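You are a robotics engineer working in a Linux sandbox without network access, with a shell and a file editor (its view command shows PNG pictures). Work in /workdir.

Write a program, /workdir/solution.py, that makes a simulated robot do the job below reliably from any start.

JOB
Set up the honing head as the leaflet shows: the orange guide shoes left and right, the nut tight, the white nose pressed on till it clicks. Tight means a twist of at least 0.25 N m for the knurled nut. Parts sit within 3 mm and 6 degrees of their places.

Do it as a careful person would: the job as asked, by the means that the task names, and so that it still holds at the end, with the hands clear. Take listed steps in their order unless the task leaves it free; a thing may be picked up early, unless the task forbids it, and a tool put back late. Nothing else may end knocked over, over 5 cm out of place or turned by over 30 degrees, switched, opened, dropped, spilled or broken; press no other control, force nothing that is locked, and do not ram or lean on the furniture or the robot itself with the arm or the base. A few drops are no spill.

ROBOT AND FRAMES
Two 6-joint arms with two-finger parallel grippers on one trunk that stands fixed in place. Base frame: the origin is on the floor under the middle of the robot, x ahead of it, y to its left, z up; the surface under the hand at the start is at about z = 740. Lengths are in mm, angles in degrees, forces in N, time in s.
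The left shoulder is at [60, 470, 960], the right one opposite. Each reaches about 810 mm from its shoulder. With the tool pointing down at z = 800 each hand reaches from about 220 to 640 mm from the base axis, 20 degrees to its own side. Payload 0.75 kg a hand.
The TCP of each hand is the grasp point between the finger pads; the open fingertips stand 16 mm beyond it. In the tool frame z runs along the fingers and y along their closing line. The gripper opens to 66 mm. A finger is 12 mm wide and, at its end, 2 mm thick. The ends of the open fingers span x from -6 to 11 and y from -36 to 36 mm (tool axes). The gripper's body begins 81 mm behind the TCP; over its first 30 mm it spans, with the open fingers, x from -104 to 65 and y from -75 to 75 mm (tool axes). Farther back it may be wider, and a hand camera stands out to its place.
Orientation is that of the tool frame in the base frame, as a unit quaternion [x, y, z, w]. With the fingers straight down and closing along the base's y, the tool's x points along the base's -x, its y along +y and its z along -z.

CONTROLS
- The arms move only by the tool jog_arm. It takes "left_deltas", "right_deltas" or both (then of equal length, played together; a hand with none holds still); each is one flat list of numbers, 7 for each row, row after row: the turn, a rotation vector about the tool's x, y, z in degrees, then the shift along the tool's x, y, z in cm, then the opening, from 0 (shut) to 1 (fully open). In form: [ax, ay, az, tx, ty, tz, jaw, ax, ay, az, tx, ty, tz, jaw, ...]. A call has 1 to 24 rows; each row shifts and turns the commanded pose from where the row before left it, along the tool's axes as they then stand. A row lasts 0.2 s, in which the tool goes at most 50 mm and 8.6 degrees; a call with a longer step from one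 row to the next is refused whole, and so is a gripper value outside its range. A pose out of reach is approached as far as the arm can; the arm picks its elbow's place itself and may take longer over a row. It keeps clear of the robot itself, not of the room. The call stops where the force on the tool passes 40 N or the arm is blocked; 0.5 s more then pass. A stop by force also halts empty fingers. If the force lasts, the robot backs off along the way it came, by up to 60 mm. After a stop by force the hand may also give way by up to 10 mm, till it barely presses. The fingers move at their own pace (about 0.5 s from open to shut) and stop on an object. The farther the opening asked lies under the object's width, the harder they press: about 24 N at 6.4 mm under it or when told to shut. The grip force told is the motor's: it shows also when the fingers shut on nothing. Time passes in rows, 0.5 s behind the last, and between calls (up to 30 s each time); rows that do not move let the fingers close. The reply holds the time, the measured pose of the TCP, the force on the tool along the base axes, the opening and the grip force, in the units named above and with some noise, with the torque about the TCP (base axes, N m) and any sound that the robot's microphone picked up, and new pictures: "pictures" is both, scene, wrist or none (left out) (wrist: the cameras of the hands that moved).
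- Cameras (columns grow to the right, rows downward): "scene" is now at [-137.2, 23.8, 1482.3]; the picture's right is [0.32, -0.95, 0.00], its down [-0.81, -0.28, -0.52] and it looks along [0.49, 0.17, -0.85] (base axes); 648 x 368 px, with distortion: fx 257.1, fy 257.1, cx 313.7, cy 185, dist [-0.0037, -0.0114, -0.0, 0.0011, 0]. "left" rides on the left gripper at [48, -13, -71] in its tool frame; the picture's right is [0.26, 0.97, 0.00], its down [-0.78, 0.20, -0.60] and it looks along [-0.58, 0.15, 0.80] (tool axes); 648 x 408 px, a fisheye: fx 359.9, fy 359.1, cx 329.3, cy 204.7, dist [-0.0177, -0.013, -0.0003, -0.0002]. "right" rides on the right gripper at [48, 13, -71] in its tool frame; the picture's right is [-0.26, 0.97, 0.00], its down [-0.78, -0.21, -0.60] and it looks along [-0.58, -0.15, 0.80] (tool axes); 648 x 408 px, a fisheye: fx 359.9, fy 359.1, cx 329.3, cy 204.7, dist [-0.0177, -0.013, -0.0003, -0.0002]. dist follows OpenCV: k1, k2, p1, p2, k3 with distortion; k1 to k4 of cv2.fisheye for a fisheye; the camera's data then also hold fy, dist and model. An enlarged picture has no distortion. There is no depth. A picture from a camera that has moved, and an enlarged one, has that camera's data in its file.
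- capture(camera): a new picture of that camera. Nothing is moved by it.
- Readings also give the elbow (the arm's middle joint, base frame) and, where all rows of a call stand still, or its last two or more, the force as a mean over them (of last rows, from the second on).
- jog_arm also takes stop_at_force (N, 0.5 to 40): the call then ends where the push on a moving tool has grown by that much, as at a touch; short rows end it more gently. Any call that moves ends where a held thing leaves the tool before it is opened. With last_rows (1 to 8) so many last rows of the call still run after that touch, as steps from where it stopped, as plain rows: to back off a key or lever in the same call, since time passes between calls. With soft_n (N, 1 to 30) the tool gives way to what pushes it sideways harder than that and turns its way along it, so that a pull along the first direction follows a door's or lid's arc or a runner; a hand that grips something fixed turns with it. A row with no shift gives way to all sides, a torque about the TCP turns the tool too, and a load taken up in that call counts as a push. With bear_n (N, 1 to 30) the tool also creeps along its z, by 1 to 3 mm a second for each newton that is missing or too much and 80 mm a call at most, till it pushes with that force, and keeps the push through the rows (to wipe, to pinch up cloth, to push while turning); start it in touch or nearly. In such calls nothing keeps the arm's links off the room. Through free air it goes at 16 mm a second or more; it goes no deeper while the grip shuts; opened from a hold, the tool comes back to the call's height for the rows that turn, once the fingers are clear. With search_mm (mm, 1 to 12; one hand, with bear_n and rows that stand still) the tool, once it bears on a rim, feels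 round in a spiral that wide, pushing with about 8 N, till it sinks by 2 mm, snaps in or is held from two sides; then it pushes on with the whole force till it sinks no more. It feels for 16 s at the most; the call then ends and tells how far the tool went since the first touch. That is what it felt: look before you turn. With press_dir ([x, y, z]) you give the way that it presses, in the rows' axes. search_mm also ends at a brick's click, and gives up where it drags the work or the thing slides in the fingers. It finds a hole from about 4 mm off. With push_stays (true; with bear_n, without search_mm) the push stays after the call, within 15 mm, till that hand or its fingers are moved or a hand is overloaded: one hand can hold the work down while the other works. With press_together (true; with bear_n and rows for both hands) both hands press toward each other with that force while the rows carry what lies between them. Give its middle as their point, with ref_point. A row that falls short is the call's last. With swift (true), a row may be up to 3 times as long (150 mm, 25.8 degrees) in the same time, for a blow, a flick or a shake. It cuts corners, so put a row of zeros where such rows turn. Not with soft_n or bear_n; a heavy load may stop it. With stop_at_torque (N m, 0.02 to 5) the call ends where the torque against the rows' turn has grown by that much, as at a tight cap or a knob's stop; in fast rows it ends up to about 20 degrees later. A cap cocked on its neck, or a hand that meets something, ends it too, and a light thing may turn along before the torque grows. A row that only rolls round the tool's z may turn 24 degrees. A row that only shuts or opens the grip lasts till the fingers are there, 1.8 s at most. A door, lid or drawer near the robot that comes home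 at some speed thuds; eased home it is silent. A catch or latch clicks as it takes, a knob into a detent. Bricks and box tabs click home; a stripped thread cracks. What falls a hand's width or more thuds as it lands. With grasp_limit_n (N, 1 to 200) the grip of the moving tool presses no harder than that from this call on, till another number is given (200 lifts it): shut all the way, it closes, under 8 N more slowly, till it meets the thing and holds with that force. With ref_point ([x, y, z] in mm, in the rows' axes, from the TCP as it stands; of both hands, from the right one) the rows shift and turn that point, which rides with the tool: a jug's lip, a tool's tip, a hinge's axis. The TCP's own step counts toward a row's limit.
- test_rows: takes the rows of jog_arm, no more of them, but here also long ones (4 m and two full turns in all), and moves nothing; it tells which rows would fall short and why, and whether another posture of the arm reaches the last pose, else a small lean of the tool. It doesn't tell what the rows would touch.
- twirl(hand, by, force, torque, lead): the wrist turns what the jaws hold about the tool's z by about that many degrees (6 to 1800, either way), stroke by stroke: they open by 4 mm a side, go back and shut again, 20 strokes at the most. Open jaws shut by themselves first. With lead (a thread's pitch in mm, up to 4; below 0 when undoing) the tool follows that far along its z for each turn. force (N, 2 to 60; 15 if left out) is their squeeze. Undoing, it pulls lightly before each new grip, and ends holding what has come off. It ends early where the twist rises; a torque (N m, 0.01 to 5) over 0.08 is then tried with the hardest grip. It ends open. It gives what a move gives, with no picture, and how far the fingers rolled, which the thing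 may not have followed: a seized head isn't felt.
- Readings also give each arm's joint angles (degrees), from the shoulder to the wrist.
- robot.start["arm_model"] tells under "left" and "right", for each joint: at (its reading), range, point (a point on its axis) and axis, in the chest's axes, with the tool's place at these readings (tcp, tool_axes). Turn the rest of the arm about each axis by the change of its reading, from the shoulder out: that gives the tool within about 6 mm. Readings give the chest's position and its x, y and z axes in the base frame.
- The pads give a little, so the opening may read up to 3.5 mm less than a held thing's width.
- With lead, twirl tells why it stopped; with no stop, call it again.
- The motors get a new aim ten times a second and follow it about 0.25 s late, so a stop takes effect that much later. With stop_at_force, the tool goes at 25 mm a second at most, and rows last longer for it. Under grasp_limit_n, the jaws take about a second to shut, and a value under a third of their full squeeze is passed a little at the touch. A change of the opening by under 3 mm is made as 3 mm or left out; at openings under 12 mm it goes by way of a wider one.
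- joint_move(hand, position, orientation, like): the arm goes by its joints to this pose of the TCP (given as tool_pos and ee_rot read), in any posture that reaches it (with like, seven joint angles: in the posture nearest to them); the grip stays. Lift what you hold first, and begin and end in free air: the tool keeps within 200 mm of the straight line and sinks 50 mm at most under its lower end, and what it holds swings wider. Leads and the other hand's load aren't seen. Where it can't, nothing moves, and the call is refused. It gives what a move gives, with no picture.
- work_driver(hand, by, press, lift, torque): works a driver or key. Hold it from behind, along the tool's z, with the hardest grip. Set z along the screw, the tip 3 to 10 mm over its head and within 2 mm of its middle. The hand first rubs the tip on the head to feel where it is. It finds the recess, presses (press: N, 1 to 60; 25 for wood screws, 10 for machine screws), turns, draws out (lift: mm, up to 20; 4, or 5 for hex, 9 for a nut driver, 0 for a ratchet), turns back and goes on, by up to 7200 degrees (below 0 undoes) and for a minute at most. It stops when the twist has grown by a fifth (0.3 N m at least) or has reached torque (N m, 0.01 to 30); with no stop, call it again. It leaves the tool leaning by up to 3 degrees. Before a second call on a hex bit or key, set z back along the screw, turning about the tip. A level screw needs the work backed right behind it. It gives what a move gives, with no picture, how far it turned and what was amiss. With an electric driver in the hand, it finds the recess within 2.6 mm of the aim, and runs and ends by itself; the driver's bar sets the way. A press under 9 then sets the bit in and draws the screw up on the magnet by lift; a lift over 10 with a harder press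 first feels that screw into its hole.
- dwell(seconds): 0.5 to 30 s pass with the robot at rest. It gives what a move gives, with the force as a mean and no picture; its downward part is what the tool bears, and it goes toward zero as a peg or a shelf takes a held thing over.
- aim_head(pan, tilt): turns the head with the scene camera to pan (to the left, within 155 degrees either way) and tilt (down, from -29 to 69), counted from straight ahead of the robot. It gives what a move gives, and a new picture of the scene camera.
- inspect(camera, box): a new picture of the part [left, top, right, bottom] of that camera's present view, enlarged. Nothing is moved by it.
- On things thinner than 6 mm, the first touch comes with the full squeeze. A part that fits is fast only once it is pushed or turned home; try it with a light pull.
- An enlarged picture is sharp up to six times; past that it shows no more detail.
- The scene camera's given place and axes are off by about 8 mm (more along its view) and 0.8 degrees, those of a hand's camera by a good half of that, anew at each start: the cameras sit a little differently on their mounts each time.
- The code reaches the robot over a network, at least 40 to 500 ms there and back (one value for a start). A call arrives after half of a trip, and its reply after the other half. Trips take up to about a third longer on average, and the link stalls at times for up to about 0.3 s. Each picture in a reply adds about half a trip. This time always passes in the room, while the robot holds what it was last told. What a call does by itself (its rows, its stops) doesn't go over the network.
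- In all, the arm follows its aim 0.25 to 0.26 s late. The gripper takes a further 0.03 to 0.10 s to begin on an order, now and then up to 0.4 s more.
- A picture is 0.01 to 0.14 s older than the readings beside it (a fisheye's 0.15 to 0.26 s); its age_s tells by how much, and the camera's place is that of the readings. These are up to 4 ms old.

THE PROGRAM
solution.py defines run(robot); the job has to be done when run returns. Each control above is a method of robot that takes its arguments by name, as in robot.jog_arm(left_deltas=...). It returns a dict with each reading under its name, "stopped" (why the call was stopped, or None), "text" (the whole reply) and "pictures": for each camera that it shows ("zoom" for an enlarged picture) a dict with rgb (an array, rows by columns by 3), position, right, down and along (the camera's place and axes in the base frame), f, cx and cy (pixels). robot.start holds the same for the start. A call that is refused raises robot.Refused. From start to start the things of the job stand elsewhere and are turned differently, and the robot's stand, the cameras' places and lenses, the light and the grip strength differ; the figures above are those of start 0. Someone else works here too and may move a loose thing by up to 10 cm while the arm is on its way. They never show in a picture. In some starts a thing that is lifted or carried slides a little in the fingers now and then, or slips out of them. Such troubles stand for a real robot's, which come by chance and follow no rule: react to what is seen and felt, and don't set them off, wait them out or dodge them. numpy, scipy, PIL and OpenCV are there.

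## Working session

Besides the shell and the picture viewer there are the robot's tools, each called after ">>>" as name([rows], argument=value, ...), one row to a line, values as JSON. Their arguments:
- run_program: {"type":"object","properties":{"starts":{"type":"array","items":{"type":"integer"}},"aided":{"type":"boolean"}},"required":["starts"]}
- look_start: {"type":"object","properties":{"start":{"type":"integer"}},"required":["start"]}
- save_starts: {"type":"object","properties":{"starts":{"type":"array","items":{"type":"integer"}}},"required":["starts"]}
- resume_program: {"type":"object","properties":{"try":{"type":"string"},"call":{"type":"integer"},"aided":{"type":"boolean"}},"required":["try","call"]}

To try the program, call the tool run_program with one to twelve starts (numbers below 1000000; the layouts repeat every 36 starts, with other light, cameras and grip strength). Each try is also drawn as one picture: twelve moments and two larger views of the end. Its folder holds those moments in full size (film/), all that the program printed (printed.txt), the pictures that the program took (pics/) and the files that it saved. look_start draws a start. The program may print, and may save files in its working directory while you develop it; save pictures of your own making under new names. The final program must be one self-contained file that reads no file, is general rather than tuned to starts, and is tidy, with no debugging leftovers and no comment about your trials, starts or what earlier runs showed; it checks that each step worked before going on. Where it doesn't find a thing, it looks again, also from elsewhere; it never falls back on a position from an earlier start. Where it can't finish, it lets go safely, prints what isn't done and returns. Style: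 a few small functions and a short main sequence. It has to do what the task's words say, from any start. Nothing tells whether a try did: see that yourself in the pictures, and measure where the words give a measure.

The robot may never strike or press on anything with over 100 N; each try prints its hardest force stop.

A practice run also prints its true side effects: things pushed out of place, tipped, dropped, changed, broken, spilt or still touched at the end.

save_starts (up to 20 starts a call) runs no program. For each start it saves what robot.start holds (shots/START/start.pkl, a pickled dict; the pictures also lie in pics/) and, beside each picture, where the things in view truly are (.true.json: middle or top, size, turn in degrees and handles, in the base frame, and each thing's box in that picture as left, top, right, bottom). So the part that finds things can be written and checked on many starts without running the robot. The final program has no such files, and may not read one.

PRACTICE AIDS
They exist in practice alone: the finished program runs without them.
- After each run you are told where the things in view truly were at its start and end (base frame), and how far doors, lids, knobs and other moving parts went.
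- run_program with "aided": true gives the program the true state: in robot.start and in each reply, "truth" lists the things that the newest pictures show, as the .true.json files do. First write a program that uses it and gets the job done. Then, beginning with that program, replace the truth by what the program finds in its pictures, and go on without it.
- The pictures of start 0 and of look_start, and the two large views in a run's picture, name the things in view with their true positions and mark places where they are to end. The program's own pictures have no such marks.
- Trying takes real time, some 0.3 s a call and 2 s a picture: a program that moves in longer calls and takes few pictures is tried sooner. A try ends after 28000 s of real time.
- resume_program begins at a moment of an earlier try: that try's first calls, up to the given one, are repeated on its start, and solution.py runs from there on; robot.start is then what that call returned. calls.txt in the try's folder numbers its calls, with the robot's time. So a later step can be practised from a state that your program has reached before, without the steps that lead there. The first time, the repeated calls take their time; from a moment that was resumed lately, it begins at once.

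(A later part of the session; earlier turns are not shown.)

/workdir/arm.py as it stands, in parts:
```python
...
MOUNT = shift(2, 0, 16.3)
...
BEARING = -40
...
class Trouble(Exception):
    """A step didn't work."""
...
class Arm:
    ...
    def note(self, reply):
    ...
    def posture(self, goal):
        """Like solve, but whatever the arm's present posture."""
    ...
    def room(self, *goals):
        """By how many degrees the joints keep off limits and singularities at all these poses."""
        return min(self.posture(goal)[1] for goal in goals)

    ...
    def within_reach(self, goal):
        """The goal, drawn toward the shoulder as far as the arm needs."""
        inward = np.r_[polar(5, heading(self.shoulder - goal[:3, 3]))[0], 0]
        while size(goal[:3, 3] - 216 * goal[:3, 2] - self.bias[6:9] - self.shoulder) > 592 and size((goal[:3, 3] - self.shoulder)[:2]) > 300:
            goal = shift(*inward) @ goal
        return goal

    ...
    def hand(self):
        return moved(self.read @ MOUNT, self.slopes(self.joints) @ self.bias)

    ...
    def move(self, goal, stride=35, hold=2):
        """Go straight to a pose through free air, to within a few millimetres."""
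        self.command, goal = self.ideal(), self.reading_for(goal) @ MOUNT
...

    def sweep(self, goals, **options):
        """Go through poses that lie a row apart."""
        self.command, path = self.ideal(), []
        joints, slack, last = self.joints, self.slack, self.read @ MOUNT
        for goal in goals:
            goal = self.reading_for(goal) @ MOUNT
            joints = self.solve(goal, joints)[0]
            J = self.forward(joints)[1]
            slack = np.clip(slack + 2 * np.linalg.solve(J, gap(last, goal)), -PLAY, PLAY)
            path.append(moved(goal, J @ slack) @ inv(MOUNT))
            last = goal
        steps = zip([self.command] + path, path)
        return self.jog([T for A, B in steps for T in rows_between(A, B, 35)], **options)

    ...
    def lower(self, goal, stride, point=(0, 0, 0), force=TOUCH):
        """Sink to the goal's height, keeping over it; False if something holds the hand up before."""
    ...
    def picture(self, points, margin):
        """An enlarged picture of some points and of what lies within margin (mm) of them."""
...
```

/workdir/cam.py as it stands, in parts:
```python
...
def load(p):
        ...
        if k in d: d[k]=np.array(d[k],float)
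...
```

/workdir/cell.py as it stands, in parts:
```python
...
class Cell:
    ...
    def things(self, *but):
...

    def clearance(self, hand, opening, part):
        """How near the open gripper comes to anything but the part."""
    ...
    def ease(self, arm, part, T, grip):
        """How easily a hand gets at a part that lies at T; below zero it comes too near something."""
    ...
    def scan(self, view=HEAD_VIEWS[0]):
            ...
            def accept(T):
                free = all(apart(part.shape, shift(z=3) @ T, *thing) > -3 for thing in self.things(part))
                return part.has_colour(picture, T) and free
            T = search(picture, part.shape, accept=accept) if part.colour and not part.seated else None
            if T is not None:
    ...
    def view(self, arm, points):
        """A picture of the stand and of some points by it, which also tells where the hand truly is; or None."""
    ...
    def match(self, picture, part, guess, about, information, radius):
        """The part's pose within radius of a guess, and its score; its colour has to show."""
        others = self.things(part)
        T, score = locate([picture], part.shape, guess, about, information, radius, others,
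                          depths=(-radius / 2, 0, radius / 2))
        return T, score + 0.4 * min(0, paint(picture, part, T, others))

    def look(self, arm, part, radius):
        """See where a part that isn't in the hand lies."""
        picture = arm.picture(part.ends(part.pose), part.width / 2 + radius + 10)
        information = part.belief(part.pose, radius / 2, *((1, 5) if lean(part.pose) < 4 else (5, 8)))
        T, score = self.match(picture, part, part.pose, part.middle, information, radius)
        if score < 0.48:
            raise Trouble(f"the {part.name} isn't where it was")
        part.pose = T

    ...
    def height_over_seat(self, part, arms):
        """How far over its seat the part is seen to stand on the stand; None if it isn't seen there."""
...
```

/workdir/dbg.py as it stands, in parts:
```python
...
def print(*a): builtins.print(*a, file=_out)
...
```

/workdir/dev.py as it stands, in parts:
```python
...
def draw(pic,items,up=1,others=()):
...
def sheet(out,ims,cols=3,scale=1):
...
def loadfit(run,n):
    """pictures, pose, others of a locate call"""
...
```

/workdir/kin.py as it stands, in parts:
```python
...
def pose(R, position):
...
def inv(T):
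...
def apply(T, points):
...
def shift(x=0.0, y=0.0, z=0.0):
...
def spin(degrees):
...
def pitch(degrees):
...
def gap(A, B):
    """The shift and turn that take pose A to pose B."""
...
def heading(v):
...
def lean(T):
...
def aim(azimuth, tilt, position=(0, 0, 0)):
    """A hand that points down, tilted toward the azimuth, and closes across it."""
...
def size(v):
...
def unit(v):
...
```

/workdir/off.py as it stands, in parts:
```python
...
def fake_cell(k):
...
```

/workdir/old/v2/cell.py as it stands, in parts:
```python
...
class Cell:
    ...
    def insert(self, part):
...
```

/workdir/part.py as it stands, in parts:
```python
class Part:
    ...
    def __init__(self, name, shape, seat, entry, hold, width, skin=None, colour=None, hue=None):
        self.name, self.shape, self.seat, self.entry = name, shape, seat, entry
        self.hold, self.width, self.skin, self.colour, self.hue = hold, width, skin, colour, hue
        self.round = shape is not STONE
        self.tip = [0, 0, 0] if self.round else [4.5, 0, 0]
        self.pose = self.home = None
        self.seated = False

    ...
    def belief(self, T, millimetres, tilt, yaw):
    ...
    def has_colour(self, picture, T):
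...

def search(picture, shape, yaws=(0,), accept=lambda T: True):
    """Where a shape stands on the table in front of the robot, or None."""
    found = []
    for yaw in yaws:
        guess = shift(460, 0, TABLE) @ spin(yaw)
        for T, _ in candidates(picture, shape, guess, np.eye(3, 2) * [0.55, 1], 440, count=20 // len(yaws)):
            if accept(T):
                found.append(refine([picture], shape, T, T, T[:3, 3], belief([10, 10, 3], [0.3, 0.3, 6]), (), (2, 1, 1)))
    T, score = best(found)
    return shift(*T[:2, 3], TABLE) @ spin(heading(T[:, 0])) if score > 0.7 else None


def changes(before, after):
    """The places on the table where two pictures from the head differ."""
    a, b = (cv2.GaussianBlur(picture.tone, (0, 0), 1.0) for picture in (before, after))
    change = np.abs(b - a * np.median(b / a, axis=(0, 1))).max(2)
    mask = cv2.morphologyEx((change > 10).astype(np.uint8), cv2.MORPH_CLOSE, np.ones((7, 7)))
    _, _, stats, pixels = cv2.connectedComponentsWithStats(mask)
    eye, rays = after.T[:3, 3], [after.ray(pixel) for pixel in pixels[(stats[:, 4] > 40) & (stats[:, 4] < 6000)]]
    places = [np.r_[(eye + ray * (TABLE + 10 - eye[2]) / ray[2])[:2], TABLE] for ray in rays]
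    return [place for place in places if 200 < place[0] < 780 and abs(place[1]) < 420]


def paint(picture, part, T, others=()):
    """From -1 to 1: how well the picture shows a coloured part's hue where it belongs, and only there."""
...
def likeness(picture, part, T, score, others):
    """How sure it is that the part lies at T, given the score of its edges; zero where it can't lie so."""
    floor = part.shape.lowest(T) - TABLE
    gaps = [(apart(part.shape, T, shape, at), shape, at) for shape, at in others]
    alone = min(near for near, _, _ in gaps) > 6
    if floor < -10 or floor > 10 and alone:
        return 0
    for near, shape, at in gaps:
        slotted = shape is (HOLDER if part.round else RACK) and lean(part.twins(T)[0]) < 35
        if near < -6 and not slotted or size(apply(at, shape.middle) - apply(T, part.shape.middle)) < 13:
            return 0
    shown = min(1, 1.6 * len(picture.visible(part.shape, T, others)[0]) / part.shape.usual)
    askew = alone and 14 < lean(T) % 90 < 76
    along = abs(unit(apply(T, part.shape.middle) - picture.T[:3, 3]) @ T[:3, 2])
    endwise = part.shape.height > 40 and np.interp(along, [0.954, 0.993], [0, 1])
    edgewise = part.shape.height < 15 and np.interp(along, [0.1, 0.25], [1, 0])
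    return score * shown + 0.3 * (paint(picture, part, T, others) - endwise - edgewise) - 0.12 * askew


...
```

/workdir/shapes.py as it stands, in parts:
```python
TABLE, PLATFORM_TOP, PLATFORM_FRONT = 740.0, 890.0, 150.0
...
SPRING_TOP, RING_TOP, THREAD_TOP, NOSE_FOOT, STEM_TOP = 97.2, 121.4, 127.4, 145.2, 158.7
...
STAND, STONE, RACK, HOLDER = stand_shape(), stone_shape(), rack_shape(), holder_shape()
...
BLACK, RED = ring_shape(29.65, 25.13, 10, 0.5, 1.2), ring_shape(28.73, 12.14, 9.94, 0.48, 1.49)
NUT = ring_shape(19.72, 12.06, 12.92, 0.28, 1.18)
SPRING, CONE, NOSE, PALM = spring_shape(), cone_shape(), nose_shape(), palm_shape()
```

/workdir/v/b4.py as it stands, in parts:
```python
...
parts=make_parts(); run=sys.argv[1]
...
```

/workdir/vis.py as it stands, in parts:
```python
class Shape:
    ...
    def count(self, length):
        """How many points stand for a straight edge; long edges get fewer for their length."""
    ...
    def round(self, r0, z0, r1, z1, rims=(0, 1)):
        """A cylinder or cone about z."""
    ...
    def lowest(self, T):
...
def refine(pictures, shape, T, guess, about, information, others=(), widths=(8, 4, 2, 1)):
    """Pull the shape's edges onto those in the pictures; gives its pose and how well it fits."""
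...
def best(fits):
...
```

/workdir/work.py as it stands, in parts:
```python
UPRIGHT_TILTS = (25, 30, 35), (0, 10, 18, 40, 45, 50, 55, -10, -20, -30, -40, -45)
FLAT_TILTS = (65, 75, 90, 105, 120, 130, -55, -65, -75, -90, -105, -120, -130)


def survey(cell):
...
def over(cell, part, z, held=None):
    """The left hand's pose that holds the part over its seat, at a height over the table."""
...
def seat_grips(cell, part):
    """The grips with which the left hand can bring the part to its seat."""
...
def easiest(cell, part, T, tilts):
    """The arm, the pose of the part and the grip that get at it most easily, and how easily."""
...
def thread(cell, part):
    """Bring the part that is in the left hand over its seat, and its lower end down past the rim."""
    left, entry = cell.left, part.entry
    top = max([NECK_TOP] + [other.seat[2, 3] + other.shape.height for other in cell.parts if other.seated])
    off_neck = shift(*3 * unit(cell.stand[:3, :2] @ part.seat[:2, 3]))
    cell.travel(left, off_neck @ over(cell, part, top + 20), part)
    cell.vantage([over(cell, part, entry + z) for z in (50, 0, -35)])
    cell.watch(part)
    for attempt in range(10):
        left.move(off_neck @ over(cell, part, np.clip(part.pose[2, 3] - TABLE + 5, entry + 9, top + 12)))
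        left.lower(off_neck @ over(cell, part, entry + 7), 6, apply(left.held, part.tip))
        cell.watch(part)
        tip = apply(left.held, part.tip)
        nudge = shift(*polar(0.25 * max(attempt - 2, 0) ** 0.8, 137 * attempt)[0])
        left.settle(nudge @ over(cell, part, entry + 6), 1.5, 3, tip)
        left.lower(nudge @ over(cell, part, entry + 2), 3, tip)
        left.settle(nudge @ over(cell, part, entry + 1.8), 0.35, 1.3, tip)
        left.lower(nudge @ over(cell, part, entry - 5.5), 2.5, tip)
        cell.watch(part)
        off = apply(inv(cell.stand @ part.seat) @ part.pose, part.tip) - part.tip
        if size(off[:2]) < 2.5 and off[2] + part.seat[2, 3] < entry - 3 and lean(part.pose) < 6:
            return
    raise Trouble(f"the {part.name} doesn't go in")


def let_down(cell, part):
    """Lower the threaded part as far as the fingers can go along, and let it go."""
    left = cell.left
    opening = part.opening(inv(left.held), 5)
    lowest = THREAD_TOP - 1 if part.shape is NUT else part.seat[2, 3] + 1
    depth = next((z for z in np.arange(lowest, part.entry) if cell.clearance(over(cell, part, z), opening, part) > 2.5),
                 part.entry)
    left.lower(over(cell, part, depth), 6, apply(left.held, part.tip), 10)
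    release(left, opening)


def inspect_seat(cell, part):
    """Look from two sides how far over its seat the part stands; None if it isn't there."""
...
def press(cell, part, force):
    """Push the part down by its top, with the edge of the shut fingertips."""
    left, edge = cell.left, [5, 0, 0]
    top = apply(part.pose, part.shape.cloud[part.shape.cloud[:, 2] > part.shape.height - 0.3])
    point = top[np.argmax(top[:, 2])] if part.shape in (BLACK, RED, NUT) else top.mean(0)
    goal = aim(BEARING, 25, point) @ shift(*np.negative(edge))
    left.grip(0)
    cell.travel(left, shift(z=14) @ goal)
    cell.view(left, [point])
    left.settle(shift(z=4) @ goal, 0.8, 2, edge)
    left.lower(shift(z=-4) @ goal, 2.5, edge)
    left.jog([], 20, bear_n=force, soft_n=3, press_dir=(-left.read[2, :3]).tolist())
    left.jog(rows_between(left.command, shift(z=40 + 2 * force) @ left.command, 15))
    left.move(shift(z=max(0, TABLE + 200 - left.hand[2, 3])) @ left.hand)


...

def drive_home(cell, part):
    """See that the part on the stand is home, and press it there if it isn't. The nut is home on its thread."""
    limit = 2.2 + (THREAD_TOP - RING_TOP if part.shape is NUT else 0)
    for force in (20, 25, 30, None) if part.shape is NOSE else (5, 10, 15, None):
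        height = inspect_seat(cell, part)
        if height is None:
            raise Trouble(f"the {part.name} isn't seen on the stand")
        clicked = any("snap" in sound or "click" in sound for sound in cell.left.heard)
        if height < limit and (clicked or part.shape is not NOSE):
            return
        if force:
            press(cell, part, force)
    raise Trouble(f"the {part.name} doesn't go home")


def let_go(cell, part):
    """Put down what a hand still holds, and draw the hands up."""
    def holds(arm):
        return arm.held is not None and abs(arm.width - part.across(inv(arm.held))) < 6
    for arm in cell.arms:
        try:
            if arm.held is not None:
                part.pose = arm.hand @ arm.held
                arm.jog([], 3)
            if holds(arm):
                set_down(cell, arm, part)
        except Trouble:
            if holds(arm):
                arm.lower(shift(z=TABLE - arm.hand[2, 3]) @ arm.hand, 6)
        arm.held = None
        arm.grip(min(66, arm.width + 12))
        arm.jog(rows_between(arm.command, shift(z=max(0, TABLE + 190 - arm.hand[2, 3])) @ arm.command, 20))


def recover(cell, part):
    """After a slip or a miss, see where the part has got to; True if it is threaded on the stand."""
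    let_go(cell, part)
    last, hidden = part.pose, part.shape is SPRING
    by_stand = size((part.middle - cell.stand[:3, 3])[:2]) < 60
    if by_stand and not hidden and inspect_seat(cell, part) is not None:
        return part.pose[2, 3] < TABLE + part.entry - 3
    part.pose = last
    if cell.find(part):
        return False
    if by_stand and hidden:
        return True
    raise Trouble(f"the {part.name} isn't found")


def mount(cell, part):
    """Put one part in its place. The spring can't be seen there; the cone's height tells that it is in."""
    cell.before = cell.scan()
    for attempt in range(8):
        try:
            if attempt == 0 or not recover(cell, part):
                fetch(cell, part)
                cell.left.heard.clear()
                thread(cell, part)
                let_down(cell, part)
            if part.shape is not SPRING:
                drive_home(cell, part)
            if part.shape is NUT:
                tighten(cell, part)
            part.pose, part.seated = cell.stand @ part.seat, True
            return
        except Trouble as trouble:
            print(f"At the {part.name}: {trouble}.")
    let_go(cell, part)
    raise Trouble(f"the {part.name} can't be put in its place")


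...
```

```bash
cd /workdir && grep -h "<height_over_seat" runs/02[5789]_start*/log.txt | grep -v None | grep -o "lean [0-9.]*" | awk '{print $2}' | sort -n | tail -30 | tr '\n' ' '; echo; awk '/>thread #[0-9]* nose/,0' runs/029_start12/log.txt | grep -v "  L[0-9]" | cut -c1-170 | tail -62
```

```text
0.8 0.8 0.8 0.8 0.8 0.8 0.8 0.8 0.8 0.9 0.9 0.9 0.9 0.9 0.9 0.9 0.9 0.9 0.9 1.0 1.0 1.0 1.0 1.0 1.0 1.1 1.3 1.3 1.3 1.5 
>thread #1448 nose
    l #1449 at [357.5 -33.7 838.1] cmd [-0.3  1.8 53.2] s [-1. -1. -1.  1.  1. -1.] F [0.1, -1.1, -5.3] -5.3 w 25.1 
    l #1450 at [537.6  52.4 936.8] cmd [181.7  89.2  84.9] s [-1.  1. -1.  1.  1. -1.] F [-10.8, 9.2, -2.1] -2.1 w 25.1 
    l #1451 at [539.2  47.2 926.3] cmd [ -4.   -4.9 -16.7] s [ 1.  1.  1. -1. -1.  1.] F [-1.7, 2.0, 1.1] 1.77 w 25.1 
    r #1452 at [ 444.3 -112.5  966.9] cmd [161.3 324.6  18.1] s [ 1.  1. -1.  1.  1. -1.] F [-4.0, -4.0, 0.0] -1.18 w 66.0 
    r #1453 at [ 454.5 -100.9  941.1] cmd [  8.5  11.4 -26.9] s [ 1.  1. -1.  1. -1. -1.] F [-4.1, -4.6, -0.1] -0.61 w 66.0 
<watch #1455 [-2.3  -2.02 18.45] [-0.68  0.26] 3s
    l #1456 at [540.4  50.1 920.2] cmd [8.7 4.4 0.2] s [-1.   1.  -1.  -1.   0.3 -1. ] F [-11.2, 9.8, -2.1] -2.02 w 25.1 
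    l #1457 at [540.9  51.  914.8] cmd [-6.4 -3.  -5.7] s [ 1.1  0.3  1.  -1.2 -1.2  1. ] F [5.3, -4.2, 0.2] 1.75 w 25.1 
    l #1458 at [540.4  50.3 913.1] cmd [-0.8 -0.9 -2.4] s [ 1.1  0.4  1.  -1.3 -0.9  0.9] F [4.8, -4.3, 3.0] 2.39 w 25.1 
  lower l True calls 2 #1458 miss [-0.38 -0.57  0.61] [ 0.   0.3 -0. ] push 2.39
<watch #1460 [0.27 0.04 7.09] [ 0.23 -0.06] 2s
  settle l True calls 0 #1460 miss [-0.28 -0.01 -1.09] [-0.2 -0.  -0.2] q [41. 41. 57. -2. 51.  2.]
    l #1461 at [540.4  49.8 910.7] cmd [ 2.5  3.3 -3.8] s [-0.5  0.4  1.   1.1 -0.9 -0.8] F [4.4, -3.9, 2.3] 2.38 w 25.1 
    l #1462 at [539.9  49.8 908.2] cmd [ 0.5  0.9 -2.2] s [-0.9  0.4  1.   0.8 -0.9 -0.9] F [3.9, -4.7, 3.0] 1.98 w 25.1 
  lower l True calls 2 #1462 miss [ 0.13 -0.02  0.52] [-0.2  0.1 -0.1] push 1.98
  settle l True calls 0 #1462 miss [ 0.13 -0.02  0.32] [-0.2  0.1 -0.1] q [41. 41. 58. -2. 50.  2.]
    l #1463 at [540.1  49.9 906.5] cmd [ 0.2  0.3 -4.3] s [-1.   0.7  1.1  0.9 -1.3 -1. ] F [2.5, -3.2, 2.8] 2.36 w 25.1 
    l #1464 at [539.7  50.3 902.3] cmd [-0.9 -0.8 -3.8] s [-0.5  0.8  0.8 -0.   0.5 -0.4] F [2.9, -3.1, 2.1] 2.69 w 25.1 
    l #1465 at [539.6  50.3 899.2] cmd [ 0.7 -0.4 -3.5] s [-0.6  1.   0.8  0.  -1.1 -0.4] F [-3.6, 1.8, 1.7] 1.56 w 25.1 
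  lower l True calls 3 #1465 miss [ 0.34 -0.55  2.01] [-0.1  0.  -0.1] push 1.56
<watch #1467 [-0.18  0.11 -6.7 ] [-0.08  0.04] 2s
<thread #1467  8s
    l #1468 at [540.7  50.1 894.7] cmd [ 1.2 -1.1 -3.7] s [-0.3  1.   0.1  0.1 -0.9 -0.4] F [-5.3, 3.3, 1.8] 1.14 w 25.1 
  lower l True calls 1 #1468 miss [-0.58 -0.45 -0.69] [-0.1 -0.1 -0.5] push 1.14
    l #1469 at [541.2  50.5 895.5] cmd [0. 0. 0.] s [-0.4  1.   0.3  1.6 -1.2 -0.4] F [-3.2, 4.2, -0.9] 0.23 w 36.1 
    l #1470 at [541.5  50.6 898.7] cmd [ 0.7 -1.9 10.2] s [ 0.   0.9 -1.3  1.2  2.8 -0.2] F [-9.7, 8.3, -0.7] -1.5 w 36.1 
    l #1471 at [542.   49.9 906.5] cmd [1.3 1.  9.1] s [-0.6  0.6 -0.9  1.4  1.  -1. ] F [-8.9, 7.1, -3.0] -1.74 w 36.1 
    l #1472 at [542.   50.3 946.7] cmd [ 0.7  1.2 55.5] s [-1. -1. -1.  1.  1. -1.] F [-1.2, -0.7, -4.7] -4.36 w 36.1 
    l #1473 at [477.5 101.1 926.9] cmd [-66.8  48.1 -29.3] s [ 1. -1.  1.  1.  1. -1.] F [9.6, -8.4, 0.7] -0.17 w 66.0 
<height_over_seat #1475 nose 1.4994449887351493 [0.05 0.3  1.5 ] lean 0.3 2s
>press #1475 nose 20
    l #1476 at [475.8 101.1 927.1] cmd [0. 0. 0.] s [ 0.8 -0.9  0.7  1.  -0.  -1. ] F [5.2, -4.3, -0.4] -1.03 w 0.0 
    l #1477 at [476.2 101.5 950.4] cmd [ 2.9 -0.5 29.1] s [ 0.3 -1.  -1.   1.   1.  -1. ] F [-0.4, 0.6, -5.0] -5.0 w 0.0 
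    l #1478 at [542.7  47.4 946.6] cmd [ 67.9 -49.8 -18.1] s [-1.  1. -1. -1.  1. -1.] F [-13.0, 11.1, -3.6] -3.6 w 0.0 
    l #1479 at [544.6  46.8 928. ] cmd [-1.3  0.6 -5.7] s [-1. -1.  1.  1. -1. -1.] F [14.6, -13.7, 1.4] 0.87 w 0.0 
    l #1481 at [543.4  47.2 919.3] cmd [-1.   1.6 -9.8] s [-1.  -1.   1.1  0.9 -1.4 -1. ] F [13.6, -12.2, 0.8] 1.34 w 0.0 
  settle l True calls 1 #1481 miss [-0.03  0.28 -0.92] [0.5 0.8 0.1] q [41. 46. 45. -1. 63.  0.]
    l #1482 at [543.4  47.7 917.2] cmd [-3.1 -3.3 -2.3] s [ 0.7 -0.9  1.  -1.1 -1.1  0.7] F [13.7, -12.3, 0.4] 1.17 w 0.0 
    l #1483 at [542.9  48.3 914. ] cmd [-0.7 -0.8 -3. ] s [ 1.  -0.8  0.8 -0.8 -0.9  0.8] F [5.4, -4.3, -2.7] -0.24 w 0.0 
    l #1484 at [544.2  47.1 913.3] cmd [ 0.2 -0.4 -5.4] s [ 1.  -0.5  1.1 -0.7  0.   0.6] F [11.4, -8.8, 1.2] 2.67 w 0.0 
    l #1485 at [544.2  47.1 913.4] cmd [ 2.7  3.6 -0.9] s [-0.6 -0.6  1.2  1.2 -1.2 -1. ] F [10.3, -9.3, 2.0] 1.68 w 0.0 
    l #1486 at [544.2  47.1 913.2] cmd [0.2 1.1 0.4] s [-0.9 -0.7  1.1  0.5 -0.2 -1. ] F [12.8, -11.4, 2.4] 2.82 w 0.0 
    l #1487 at [543.8  47.7 913.2] cmd [-1.  -0.7 -0.9] s [-0.4 -0.9  1.  -0.1 -0.6 -0.6] F [12.8, -11.3, 2.6] 2.69 w 0.0 
    l #1488 at [544.3  47.3 913.2] cmd [-0.1  0.  -2.5] s [-0.3 -0.9  1.  -0.2  0.8 -0.5] F [12.0, -10.3, 3.9] 3.16 w 0.0 
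    l #1489 at [544.   47.7 913.1] cmd [-0.4 -0.2 -2. ] s [-0.2 -0.8  0.7 -0.5  1.6 -0.3] F [10.8, -10.2, 4.8] 4.14 w 0.0 
    l #1490 at [544.9  47.1 913. ] cmd [-2.3 -2.8 -4.2] s [ 1.  -0.7  1.2 -1.2  0.3  0.8] F [9.9, -8.1, 6.1] 5.6 w 0.0 
  lower l False calls 9 #1490 miss [-1.59  0.39 -2.67] [ 1.5  2.  -0.1] push 5.6
   HEARD 1491 heard: snap
    l #1491 at [550.4  41.3 911.3] cmd [0. 0. 0.] s [ 0.9  0.8 -2.9 -0.2 17.6  0.2] F [-0.1, -0.1, 22.5] 17.77 w 0.0 
    l #1492 at [540.8  50.4 947.4] cmd [ 0.  0. 80.] s [ 0.9  1.  -1.   1.   1.  -1. ] F [-12.6, 11.8, -4.2] -2.86 w 0.0 
    l #1493 at [541.1  50.1 946.9] cmd [1.  0.5 0. ] s [ 0.5  1.  -1.   1.  -0.2 -1. ] F [-12.9, 10.8, -2.6] -3.6 w 0.0 
    l #1494 at [477.7 101.  926.4] cmd [-61.7  53.7 -10.6] s [-0. -1.  1.  1. -1. -1.] F [9.5, -9.3, 0.6] 0.33 w 65.8 
<height_over_seat #1496 nose 0.315378161805711 [-0.22  0.41  0.32] lean 0.3 3s
CHECKPOINT done11 call 1496 t 
The honing head is set up.
    l #1497 at [477.4 101.8 949.5] cmd [ 3.  -0.6 29.5] s [-0.5 -1.  -1.   0.5  1.  -0.9] F [-0.5, -0.3, -5.5] -5.5 w 65.8 
    l #1498 at [278.7 439.8 950.7] cmd [-195.1  341.8  -11.9] s [-1. -1.  1. -1.  1. -1.] F [6.7, -1.9, 1.2] 0.97 w 65.8 
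    r #1499 at [ 451.2 -100.3  954.2] cmd [ 0.  -1.4 25.5] s [ 0.8 -1.  -1.  -1.   1.   1. ] F [-0.9, -0.1, -4.5] -4.5 w 66.0 
    r #1500 at [ 280.4 -438.5  950.2] cmd [-170.3 -338.9  -13.8] s [-1. -1.  1. -1.  1. -1.] F [5.6, 0.9, 0.9] 0.68 w 66.0 
```

```bash
cd /workdir && python3 - <<'EOF'
def sub(f,a,b):
    s=open(f).read(); assert s.count(a)==1,(f,a,s.count(a)); open(f,'w').write(s.replace(a,b))
sub('part.py','''        self.round = shape is not STONE
''','''        self.round, self.ring = shape is not STONE, shape in (BLACK, RED, NUT)
''')
sub('part.py','''def search(picture''','''def on_leaflet(place):
    """Whether a place lies behind the rack, where the leaflet stands with its drawings of the parts."""
    return place[0] > 655 and place[1] < 0


def search(picture''')
sub('part.py','''if 200 < place[0] < 780 and abs(place[1]) < 420]''','''if 200 < place[0] < 780 and abs(place[1]) < 420 and not on_leaflet(place)]''')
sub('part.py','''    floor = part.shape.lowest(T) - TABLE
''','''    floor, middle = part.shape.lowest(T) - TABLE, apply(T, part.shape.middle)
''')
sub('part.py','''    if floor < -10 or floor > 10 and alone:''','''    if floor < -10 or floor > 10 and alone or on_leaflet(middle):''')
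sub('part.py','''size(apply(at, shape.middle) - apply(T, part.shape.middle)) < 13:''','''size(apply(at, shape.middle) - middle) < 13 and not part.ring:''')
sub('part.py','''abs(unit(apply(T, part.shape.middle) - picture.T[:3, 3]) @ T[:3, 2])''','''abs(unit(middle - picture.T[:3, 3]) @ T[:3, 2])''')
sub('part.py','''    edgewise = part.shape.height < 15 and''','''    edgewise = part.ring and''')
sub('cell.py','''                return part.has_colour(picture, T) and free
''','''                return part.has_colour(picture, T) and free and not on_leaflet(T[:3, 3])
''')
sub('cell.py','''        T, score = self.match(picture, part, part.pose, part.middle, information, radius)
        if score < 0.48:
''','''        T, score = best(self.match(picture, part, part.pose @ spin(turn), part.middle, information, radius)
                        for turn in (range(0, 360, 45) if part.shape is SPRING else [0]))
        if score < (0.42 if part.shape is SPRING else 0.48):
''')
s=open('cell.py').read(); i=s.index('        others = self.things(part)\n        guesses = [shift(z=z) @ seat')
open('cell.py','w').write(s[:i]+'''        others, rim = self.things(part), part.entry - part.seat[2, 3]

        def fit(guesses, slack, widths):
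            return best(refine(pictures, part.shape, T, T, T[:3, 3], part.belief(T, slack, 2 * slack, 2), others, widths)
                        for T in guesses)
        T, score = fit([seat @ shift(z=z) for z in np.arange(0, rim + 2, 2)], 1, (3, 2, 1))
        if part.ring and score < 0.6:
            cocked = [seat @ shift(z=rim + z) @ spin(turn) @ pitch(tilt)
                      for z, turn, tilt in product((-6, 0), range(0, 360, 45), (10, 22))]
            T, score = best([(T, score), fit(cocked, 4, (12, 8, 4, 2, 1))])
        if score < (0.45 if part.round else 0.58) or sum(paint(p, part, T, others) for p in pictures) < -0.2:
            return None
        part.pose = T
        return T[2, 3] - seat[2, 3]
''')
sub('arm.py','''    def sweep(self''','''    def untwist(self):
        """If the wrist has got straight or bent over, bring it round by its joints, high in free air."""
        if self.joints[4] < 8:
            goal = self.within_reach(aim(heading(self.hand[:3, 3] - self.shoulder), 0, [*self.hand[:2, 3], TABLE + 250]))
            like, tool = np.insert(self.posture(goal)[0], 2, 0), goal @ inv(MOUNT)
            with suppress(self.robot.Refused):
                self.note(self.robot.joint_move(hand=self.side, position=tool[:3, 3].tolist(), like=like.tolist(),
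                                                orientation=Rotation.from_matrix(tool[:3, :3]).as_quat().tolist()))
            self.command, self.slack = self.read, np.zeros(6)

    def sweep(self''')
sub('work.py','''    for attempt in range(10):
        left.move(off_neck''','''    for attempt in range(10):
        if left.room(over(cell, part, entry + 10), over(cell, part, entry - 5)) < 0:
            raise Trouble(f"the {part.name} has swung too far in the fingers")
        left.move(off_neck''')
sub('work.py','''        if size(off[:2]) < 2.5 and off[2] + part.seat[2, 3] < entry - 3 and lean(part.pose) < 6:
            return
''','''        if lean(part.pose) > COCKED:
            if part.ring:
                return
        elif size(off[:2]) < 2.5 and off[2] + part.seat[2, 3] < entry - 3:
            return
''')
sub('work.py','''    """Bring the part that is in the left hand over its seat, and its lower end down past the rim."""''',
'''    """Bring the part that is in the left hand over its seat, and its lower end down past the rim.

    A ring that cocks on the rim is left there: it drops home when it is let go, or else is taken anew.
    """''')
sub('work.py','''    left.lower(over(cell, part, depth), 6, apply(left.held, part.tip), 10)
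''','''    if lean(part.pose) < COCKED:
        left.lower(over(cell, part, depth), 6, apply(left.held, part.tip), 10)
''')
sub('work.py','''FLAT_TILTS = (65, 75, 90, 105, 120, 130, -55, -65, -75, -90, -105, -120, -130)
''','''FLAT_TILTS = (65, 75, 90, 105, 120, 130, -55, -65, -75, -90, -105, -120, -130)
COCKED = 7
''')
sub('work.py''' if False else 'work.py','''if part.shape in (BLACK, RED, NUT) else top.mean(0)''','''if part.ring else top.mean(0)''')
sub('work.py','''    point = top[np.argmax(top[:, 2])] if part.ring else top.mean(0)
    goal = aim(BEARING, 25, point) @ shift(*np.negative(edge))
''','''    points = top[::5] if part.ring else [top.mean(0)]
    goals = [aim(BEARING, 25, point) @ shift(*np.negative(edge)) for point in points]
    goal = max(goals, key=lambda T: T[2, 3] + 10 * min(cell.clearance(T, 0, part) - 1, 0))
''')
sub('work.py','''    cell.view(left, [point])
''','''    cell.view(left, [goal[:3, 3]])
''')
s=open('work.py').read(); i=s.index('def drive_home'); j=s.index('def let_go')
open('work.py','w').write(s[:i]+'''def drive_home(cell, part):
    """Press a threaded part down if it stands too high; True once it is seen home. The nut is home on its thread."""
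    limit = 2.2 + (THREAD_TOP - RING_TOP if part.shape is NUT else 0)
    for force in (20, 25, 30, None) if part.shape is NOSE else (5, 10, 15, None):
        height = inspect_seat(cell, part)
        if height is None or lean(part.pose) > COCKED or height > part.entry - part.seat[2, 3] - 3:
            break
        clicked = any("snap" in sound or "click" in sound for sound in cell.left.heard)
        if height < limit and (clicked or part.shape is not NOSE):
            return True
        if force:
            press(cell, part, force)
    return False


'''+s[j:])
sub('work.py','''TABLE + 190 - arm.hand[2, 3])) @ arm.command, 20))
''','''TABLE + 190 - arm.hand[2, 3])) @ arm.command, 20))
        arm.untwist()
''')
sub('work.py','''True if it is threaded on the stand."""''','''True if it is home on the stand."""''')
sub('work.py','''        return part.pose[2, 3] < TABLE + part.entry - 3
''','''        return drive_home(cell, part)
''')
sub('work.py','''            if part.shape is not SPRING:
                drive_home(cell, part)
''','''                if part.shape is not SPRING and not drive_home(cell, part):
                    raise Trouble(f"the {part.name} isn't home")
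''')
EOF
cat > v/c1.py <<'EOF'
exec(open('/workdir/off.py').read())
# cocked nut
run='runs/029_start11'; cell=fake_cell(11)
pics=[]
for n in (252,253):
    (p,),T,others=loadfit(run,n); d=pickle.load(open(f'{run}/L{n:03d}.pkl','rb')); ch=d['guess']@inv(T); p.T=ch@p.T; p.cover[0]=(p.cover[0][0],ch@p.cover[0][1]); pics.append(p); cell.stand=d['guess']
for p in cell.parts[:10]: p.pose=cell.stand@p.seat; p.seated=True
it=iter(pics); cell.view=lambda *a: next(it); nut=cell.parts[10]; t=time.time()
print(cell.height_over_seat(nut,cell.arms),lean(nut.pose),gap(cell.stand@nut.seat,nut.pose)[:3],time.time()-t,refine(pics,NUT,nut.pose,nut.pose,nut.middle,belief(1,1),cell.things(nut),(1,))[1])
ims=[draw(p,[(NUT,nut.pose)],others=cell.things(nut)) for p in pics]
grips=seat_grips(cell,nut); print([round(cell.ease(cell.left,nut,nut.pose,g)) for g in grips], easiest(cell,nut,nut.pose,UPRIGHT_TILTS[0])[1],easiest(cell,nut,nut.pose,UPRIGHT_TILTS[1])[1])
# lying spring
run='runs/029_start10'; part=cell.parts[7]
for n,r in ((195,25),(196,6),(197,4),(204,25),(205,6),(212,25),(213,6),(220,25),(221,6),(229,6)):
    (p,),T0,others=loadfit(run,n); d=pickle.load(open(f'{run}/L{n:03d}.pkl','rb')); part.pose=d['guess']; cell.things=lambda *a:others
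    class A: picture=lambda *a:p
    t=time.time(); cell.look(A(),part,r); print(n,round(refine([p],SPRING,part.pose,part.pose,part.middle,belief(1,1),others,(1,))[1],2),part.middle,round(lean(part.pose)),round(time.time()-t,1))
    ims.append(draw(p,[(SPRING,part.pose)],others=others))
sheet('v/m.png',ims,4,0.7)
EOF
python3 v/c1.py; python3 v/b4.py runs/029_start11 254,259,269
```

```text
8.444236562602441 21.709294253876756 [-0.35 -0.52  8.44] 4.014494895935059 0.694963893637143
[-147, -159, 0, -2, -3, -3, -2, 0, 2, 5, 8, 5, -129, -167, -201, -230, -251, -266, -272, -270, -259, -241, -215, -183] 8.446580609058799 9.632264391628791
195 0.6 [398.36 133.22 756.07] 91 1.7
196 0.54 [396.44 133.02 755.43] 91 1.6
197 0.49 [395.94 132.39 753.9 ] 91 1.5
204 0.56 [397.55 133.71 756.45] 91 1.6
205 0.48 [400.15 131.16 754.38] 91 1.6
212 0.57 [402.82 129.68 754.67] 91 1.7
213 0.44 [416.99 121.92 748.71] 94 1.6
220 0.54 [398.86 132.7  754.47] 91 1.7
221 0.48 [401.44 133.47 742.6 ] 93 1.6
229 0.56 [399.06 131.27 755.12] 90 1.6
1 254 nut 0.71 p-0.3 [559.  59. 874.] lean 24 (was [551.  67. 889.] 72) 15s
1 259 nut 0.00 p-0.9 [620.  74. 894.] lean 30 (was [620.  74. 894.] 30) 12s
1 269 nut 0.00 p0.9 [ 706. -344.  741.] lean 15 (was [ 706. -343.  742.] 13) 12s
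```

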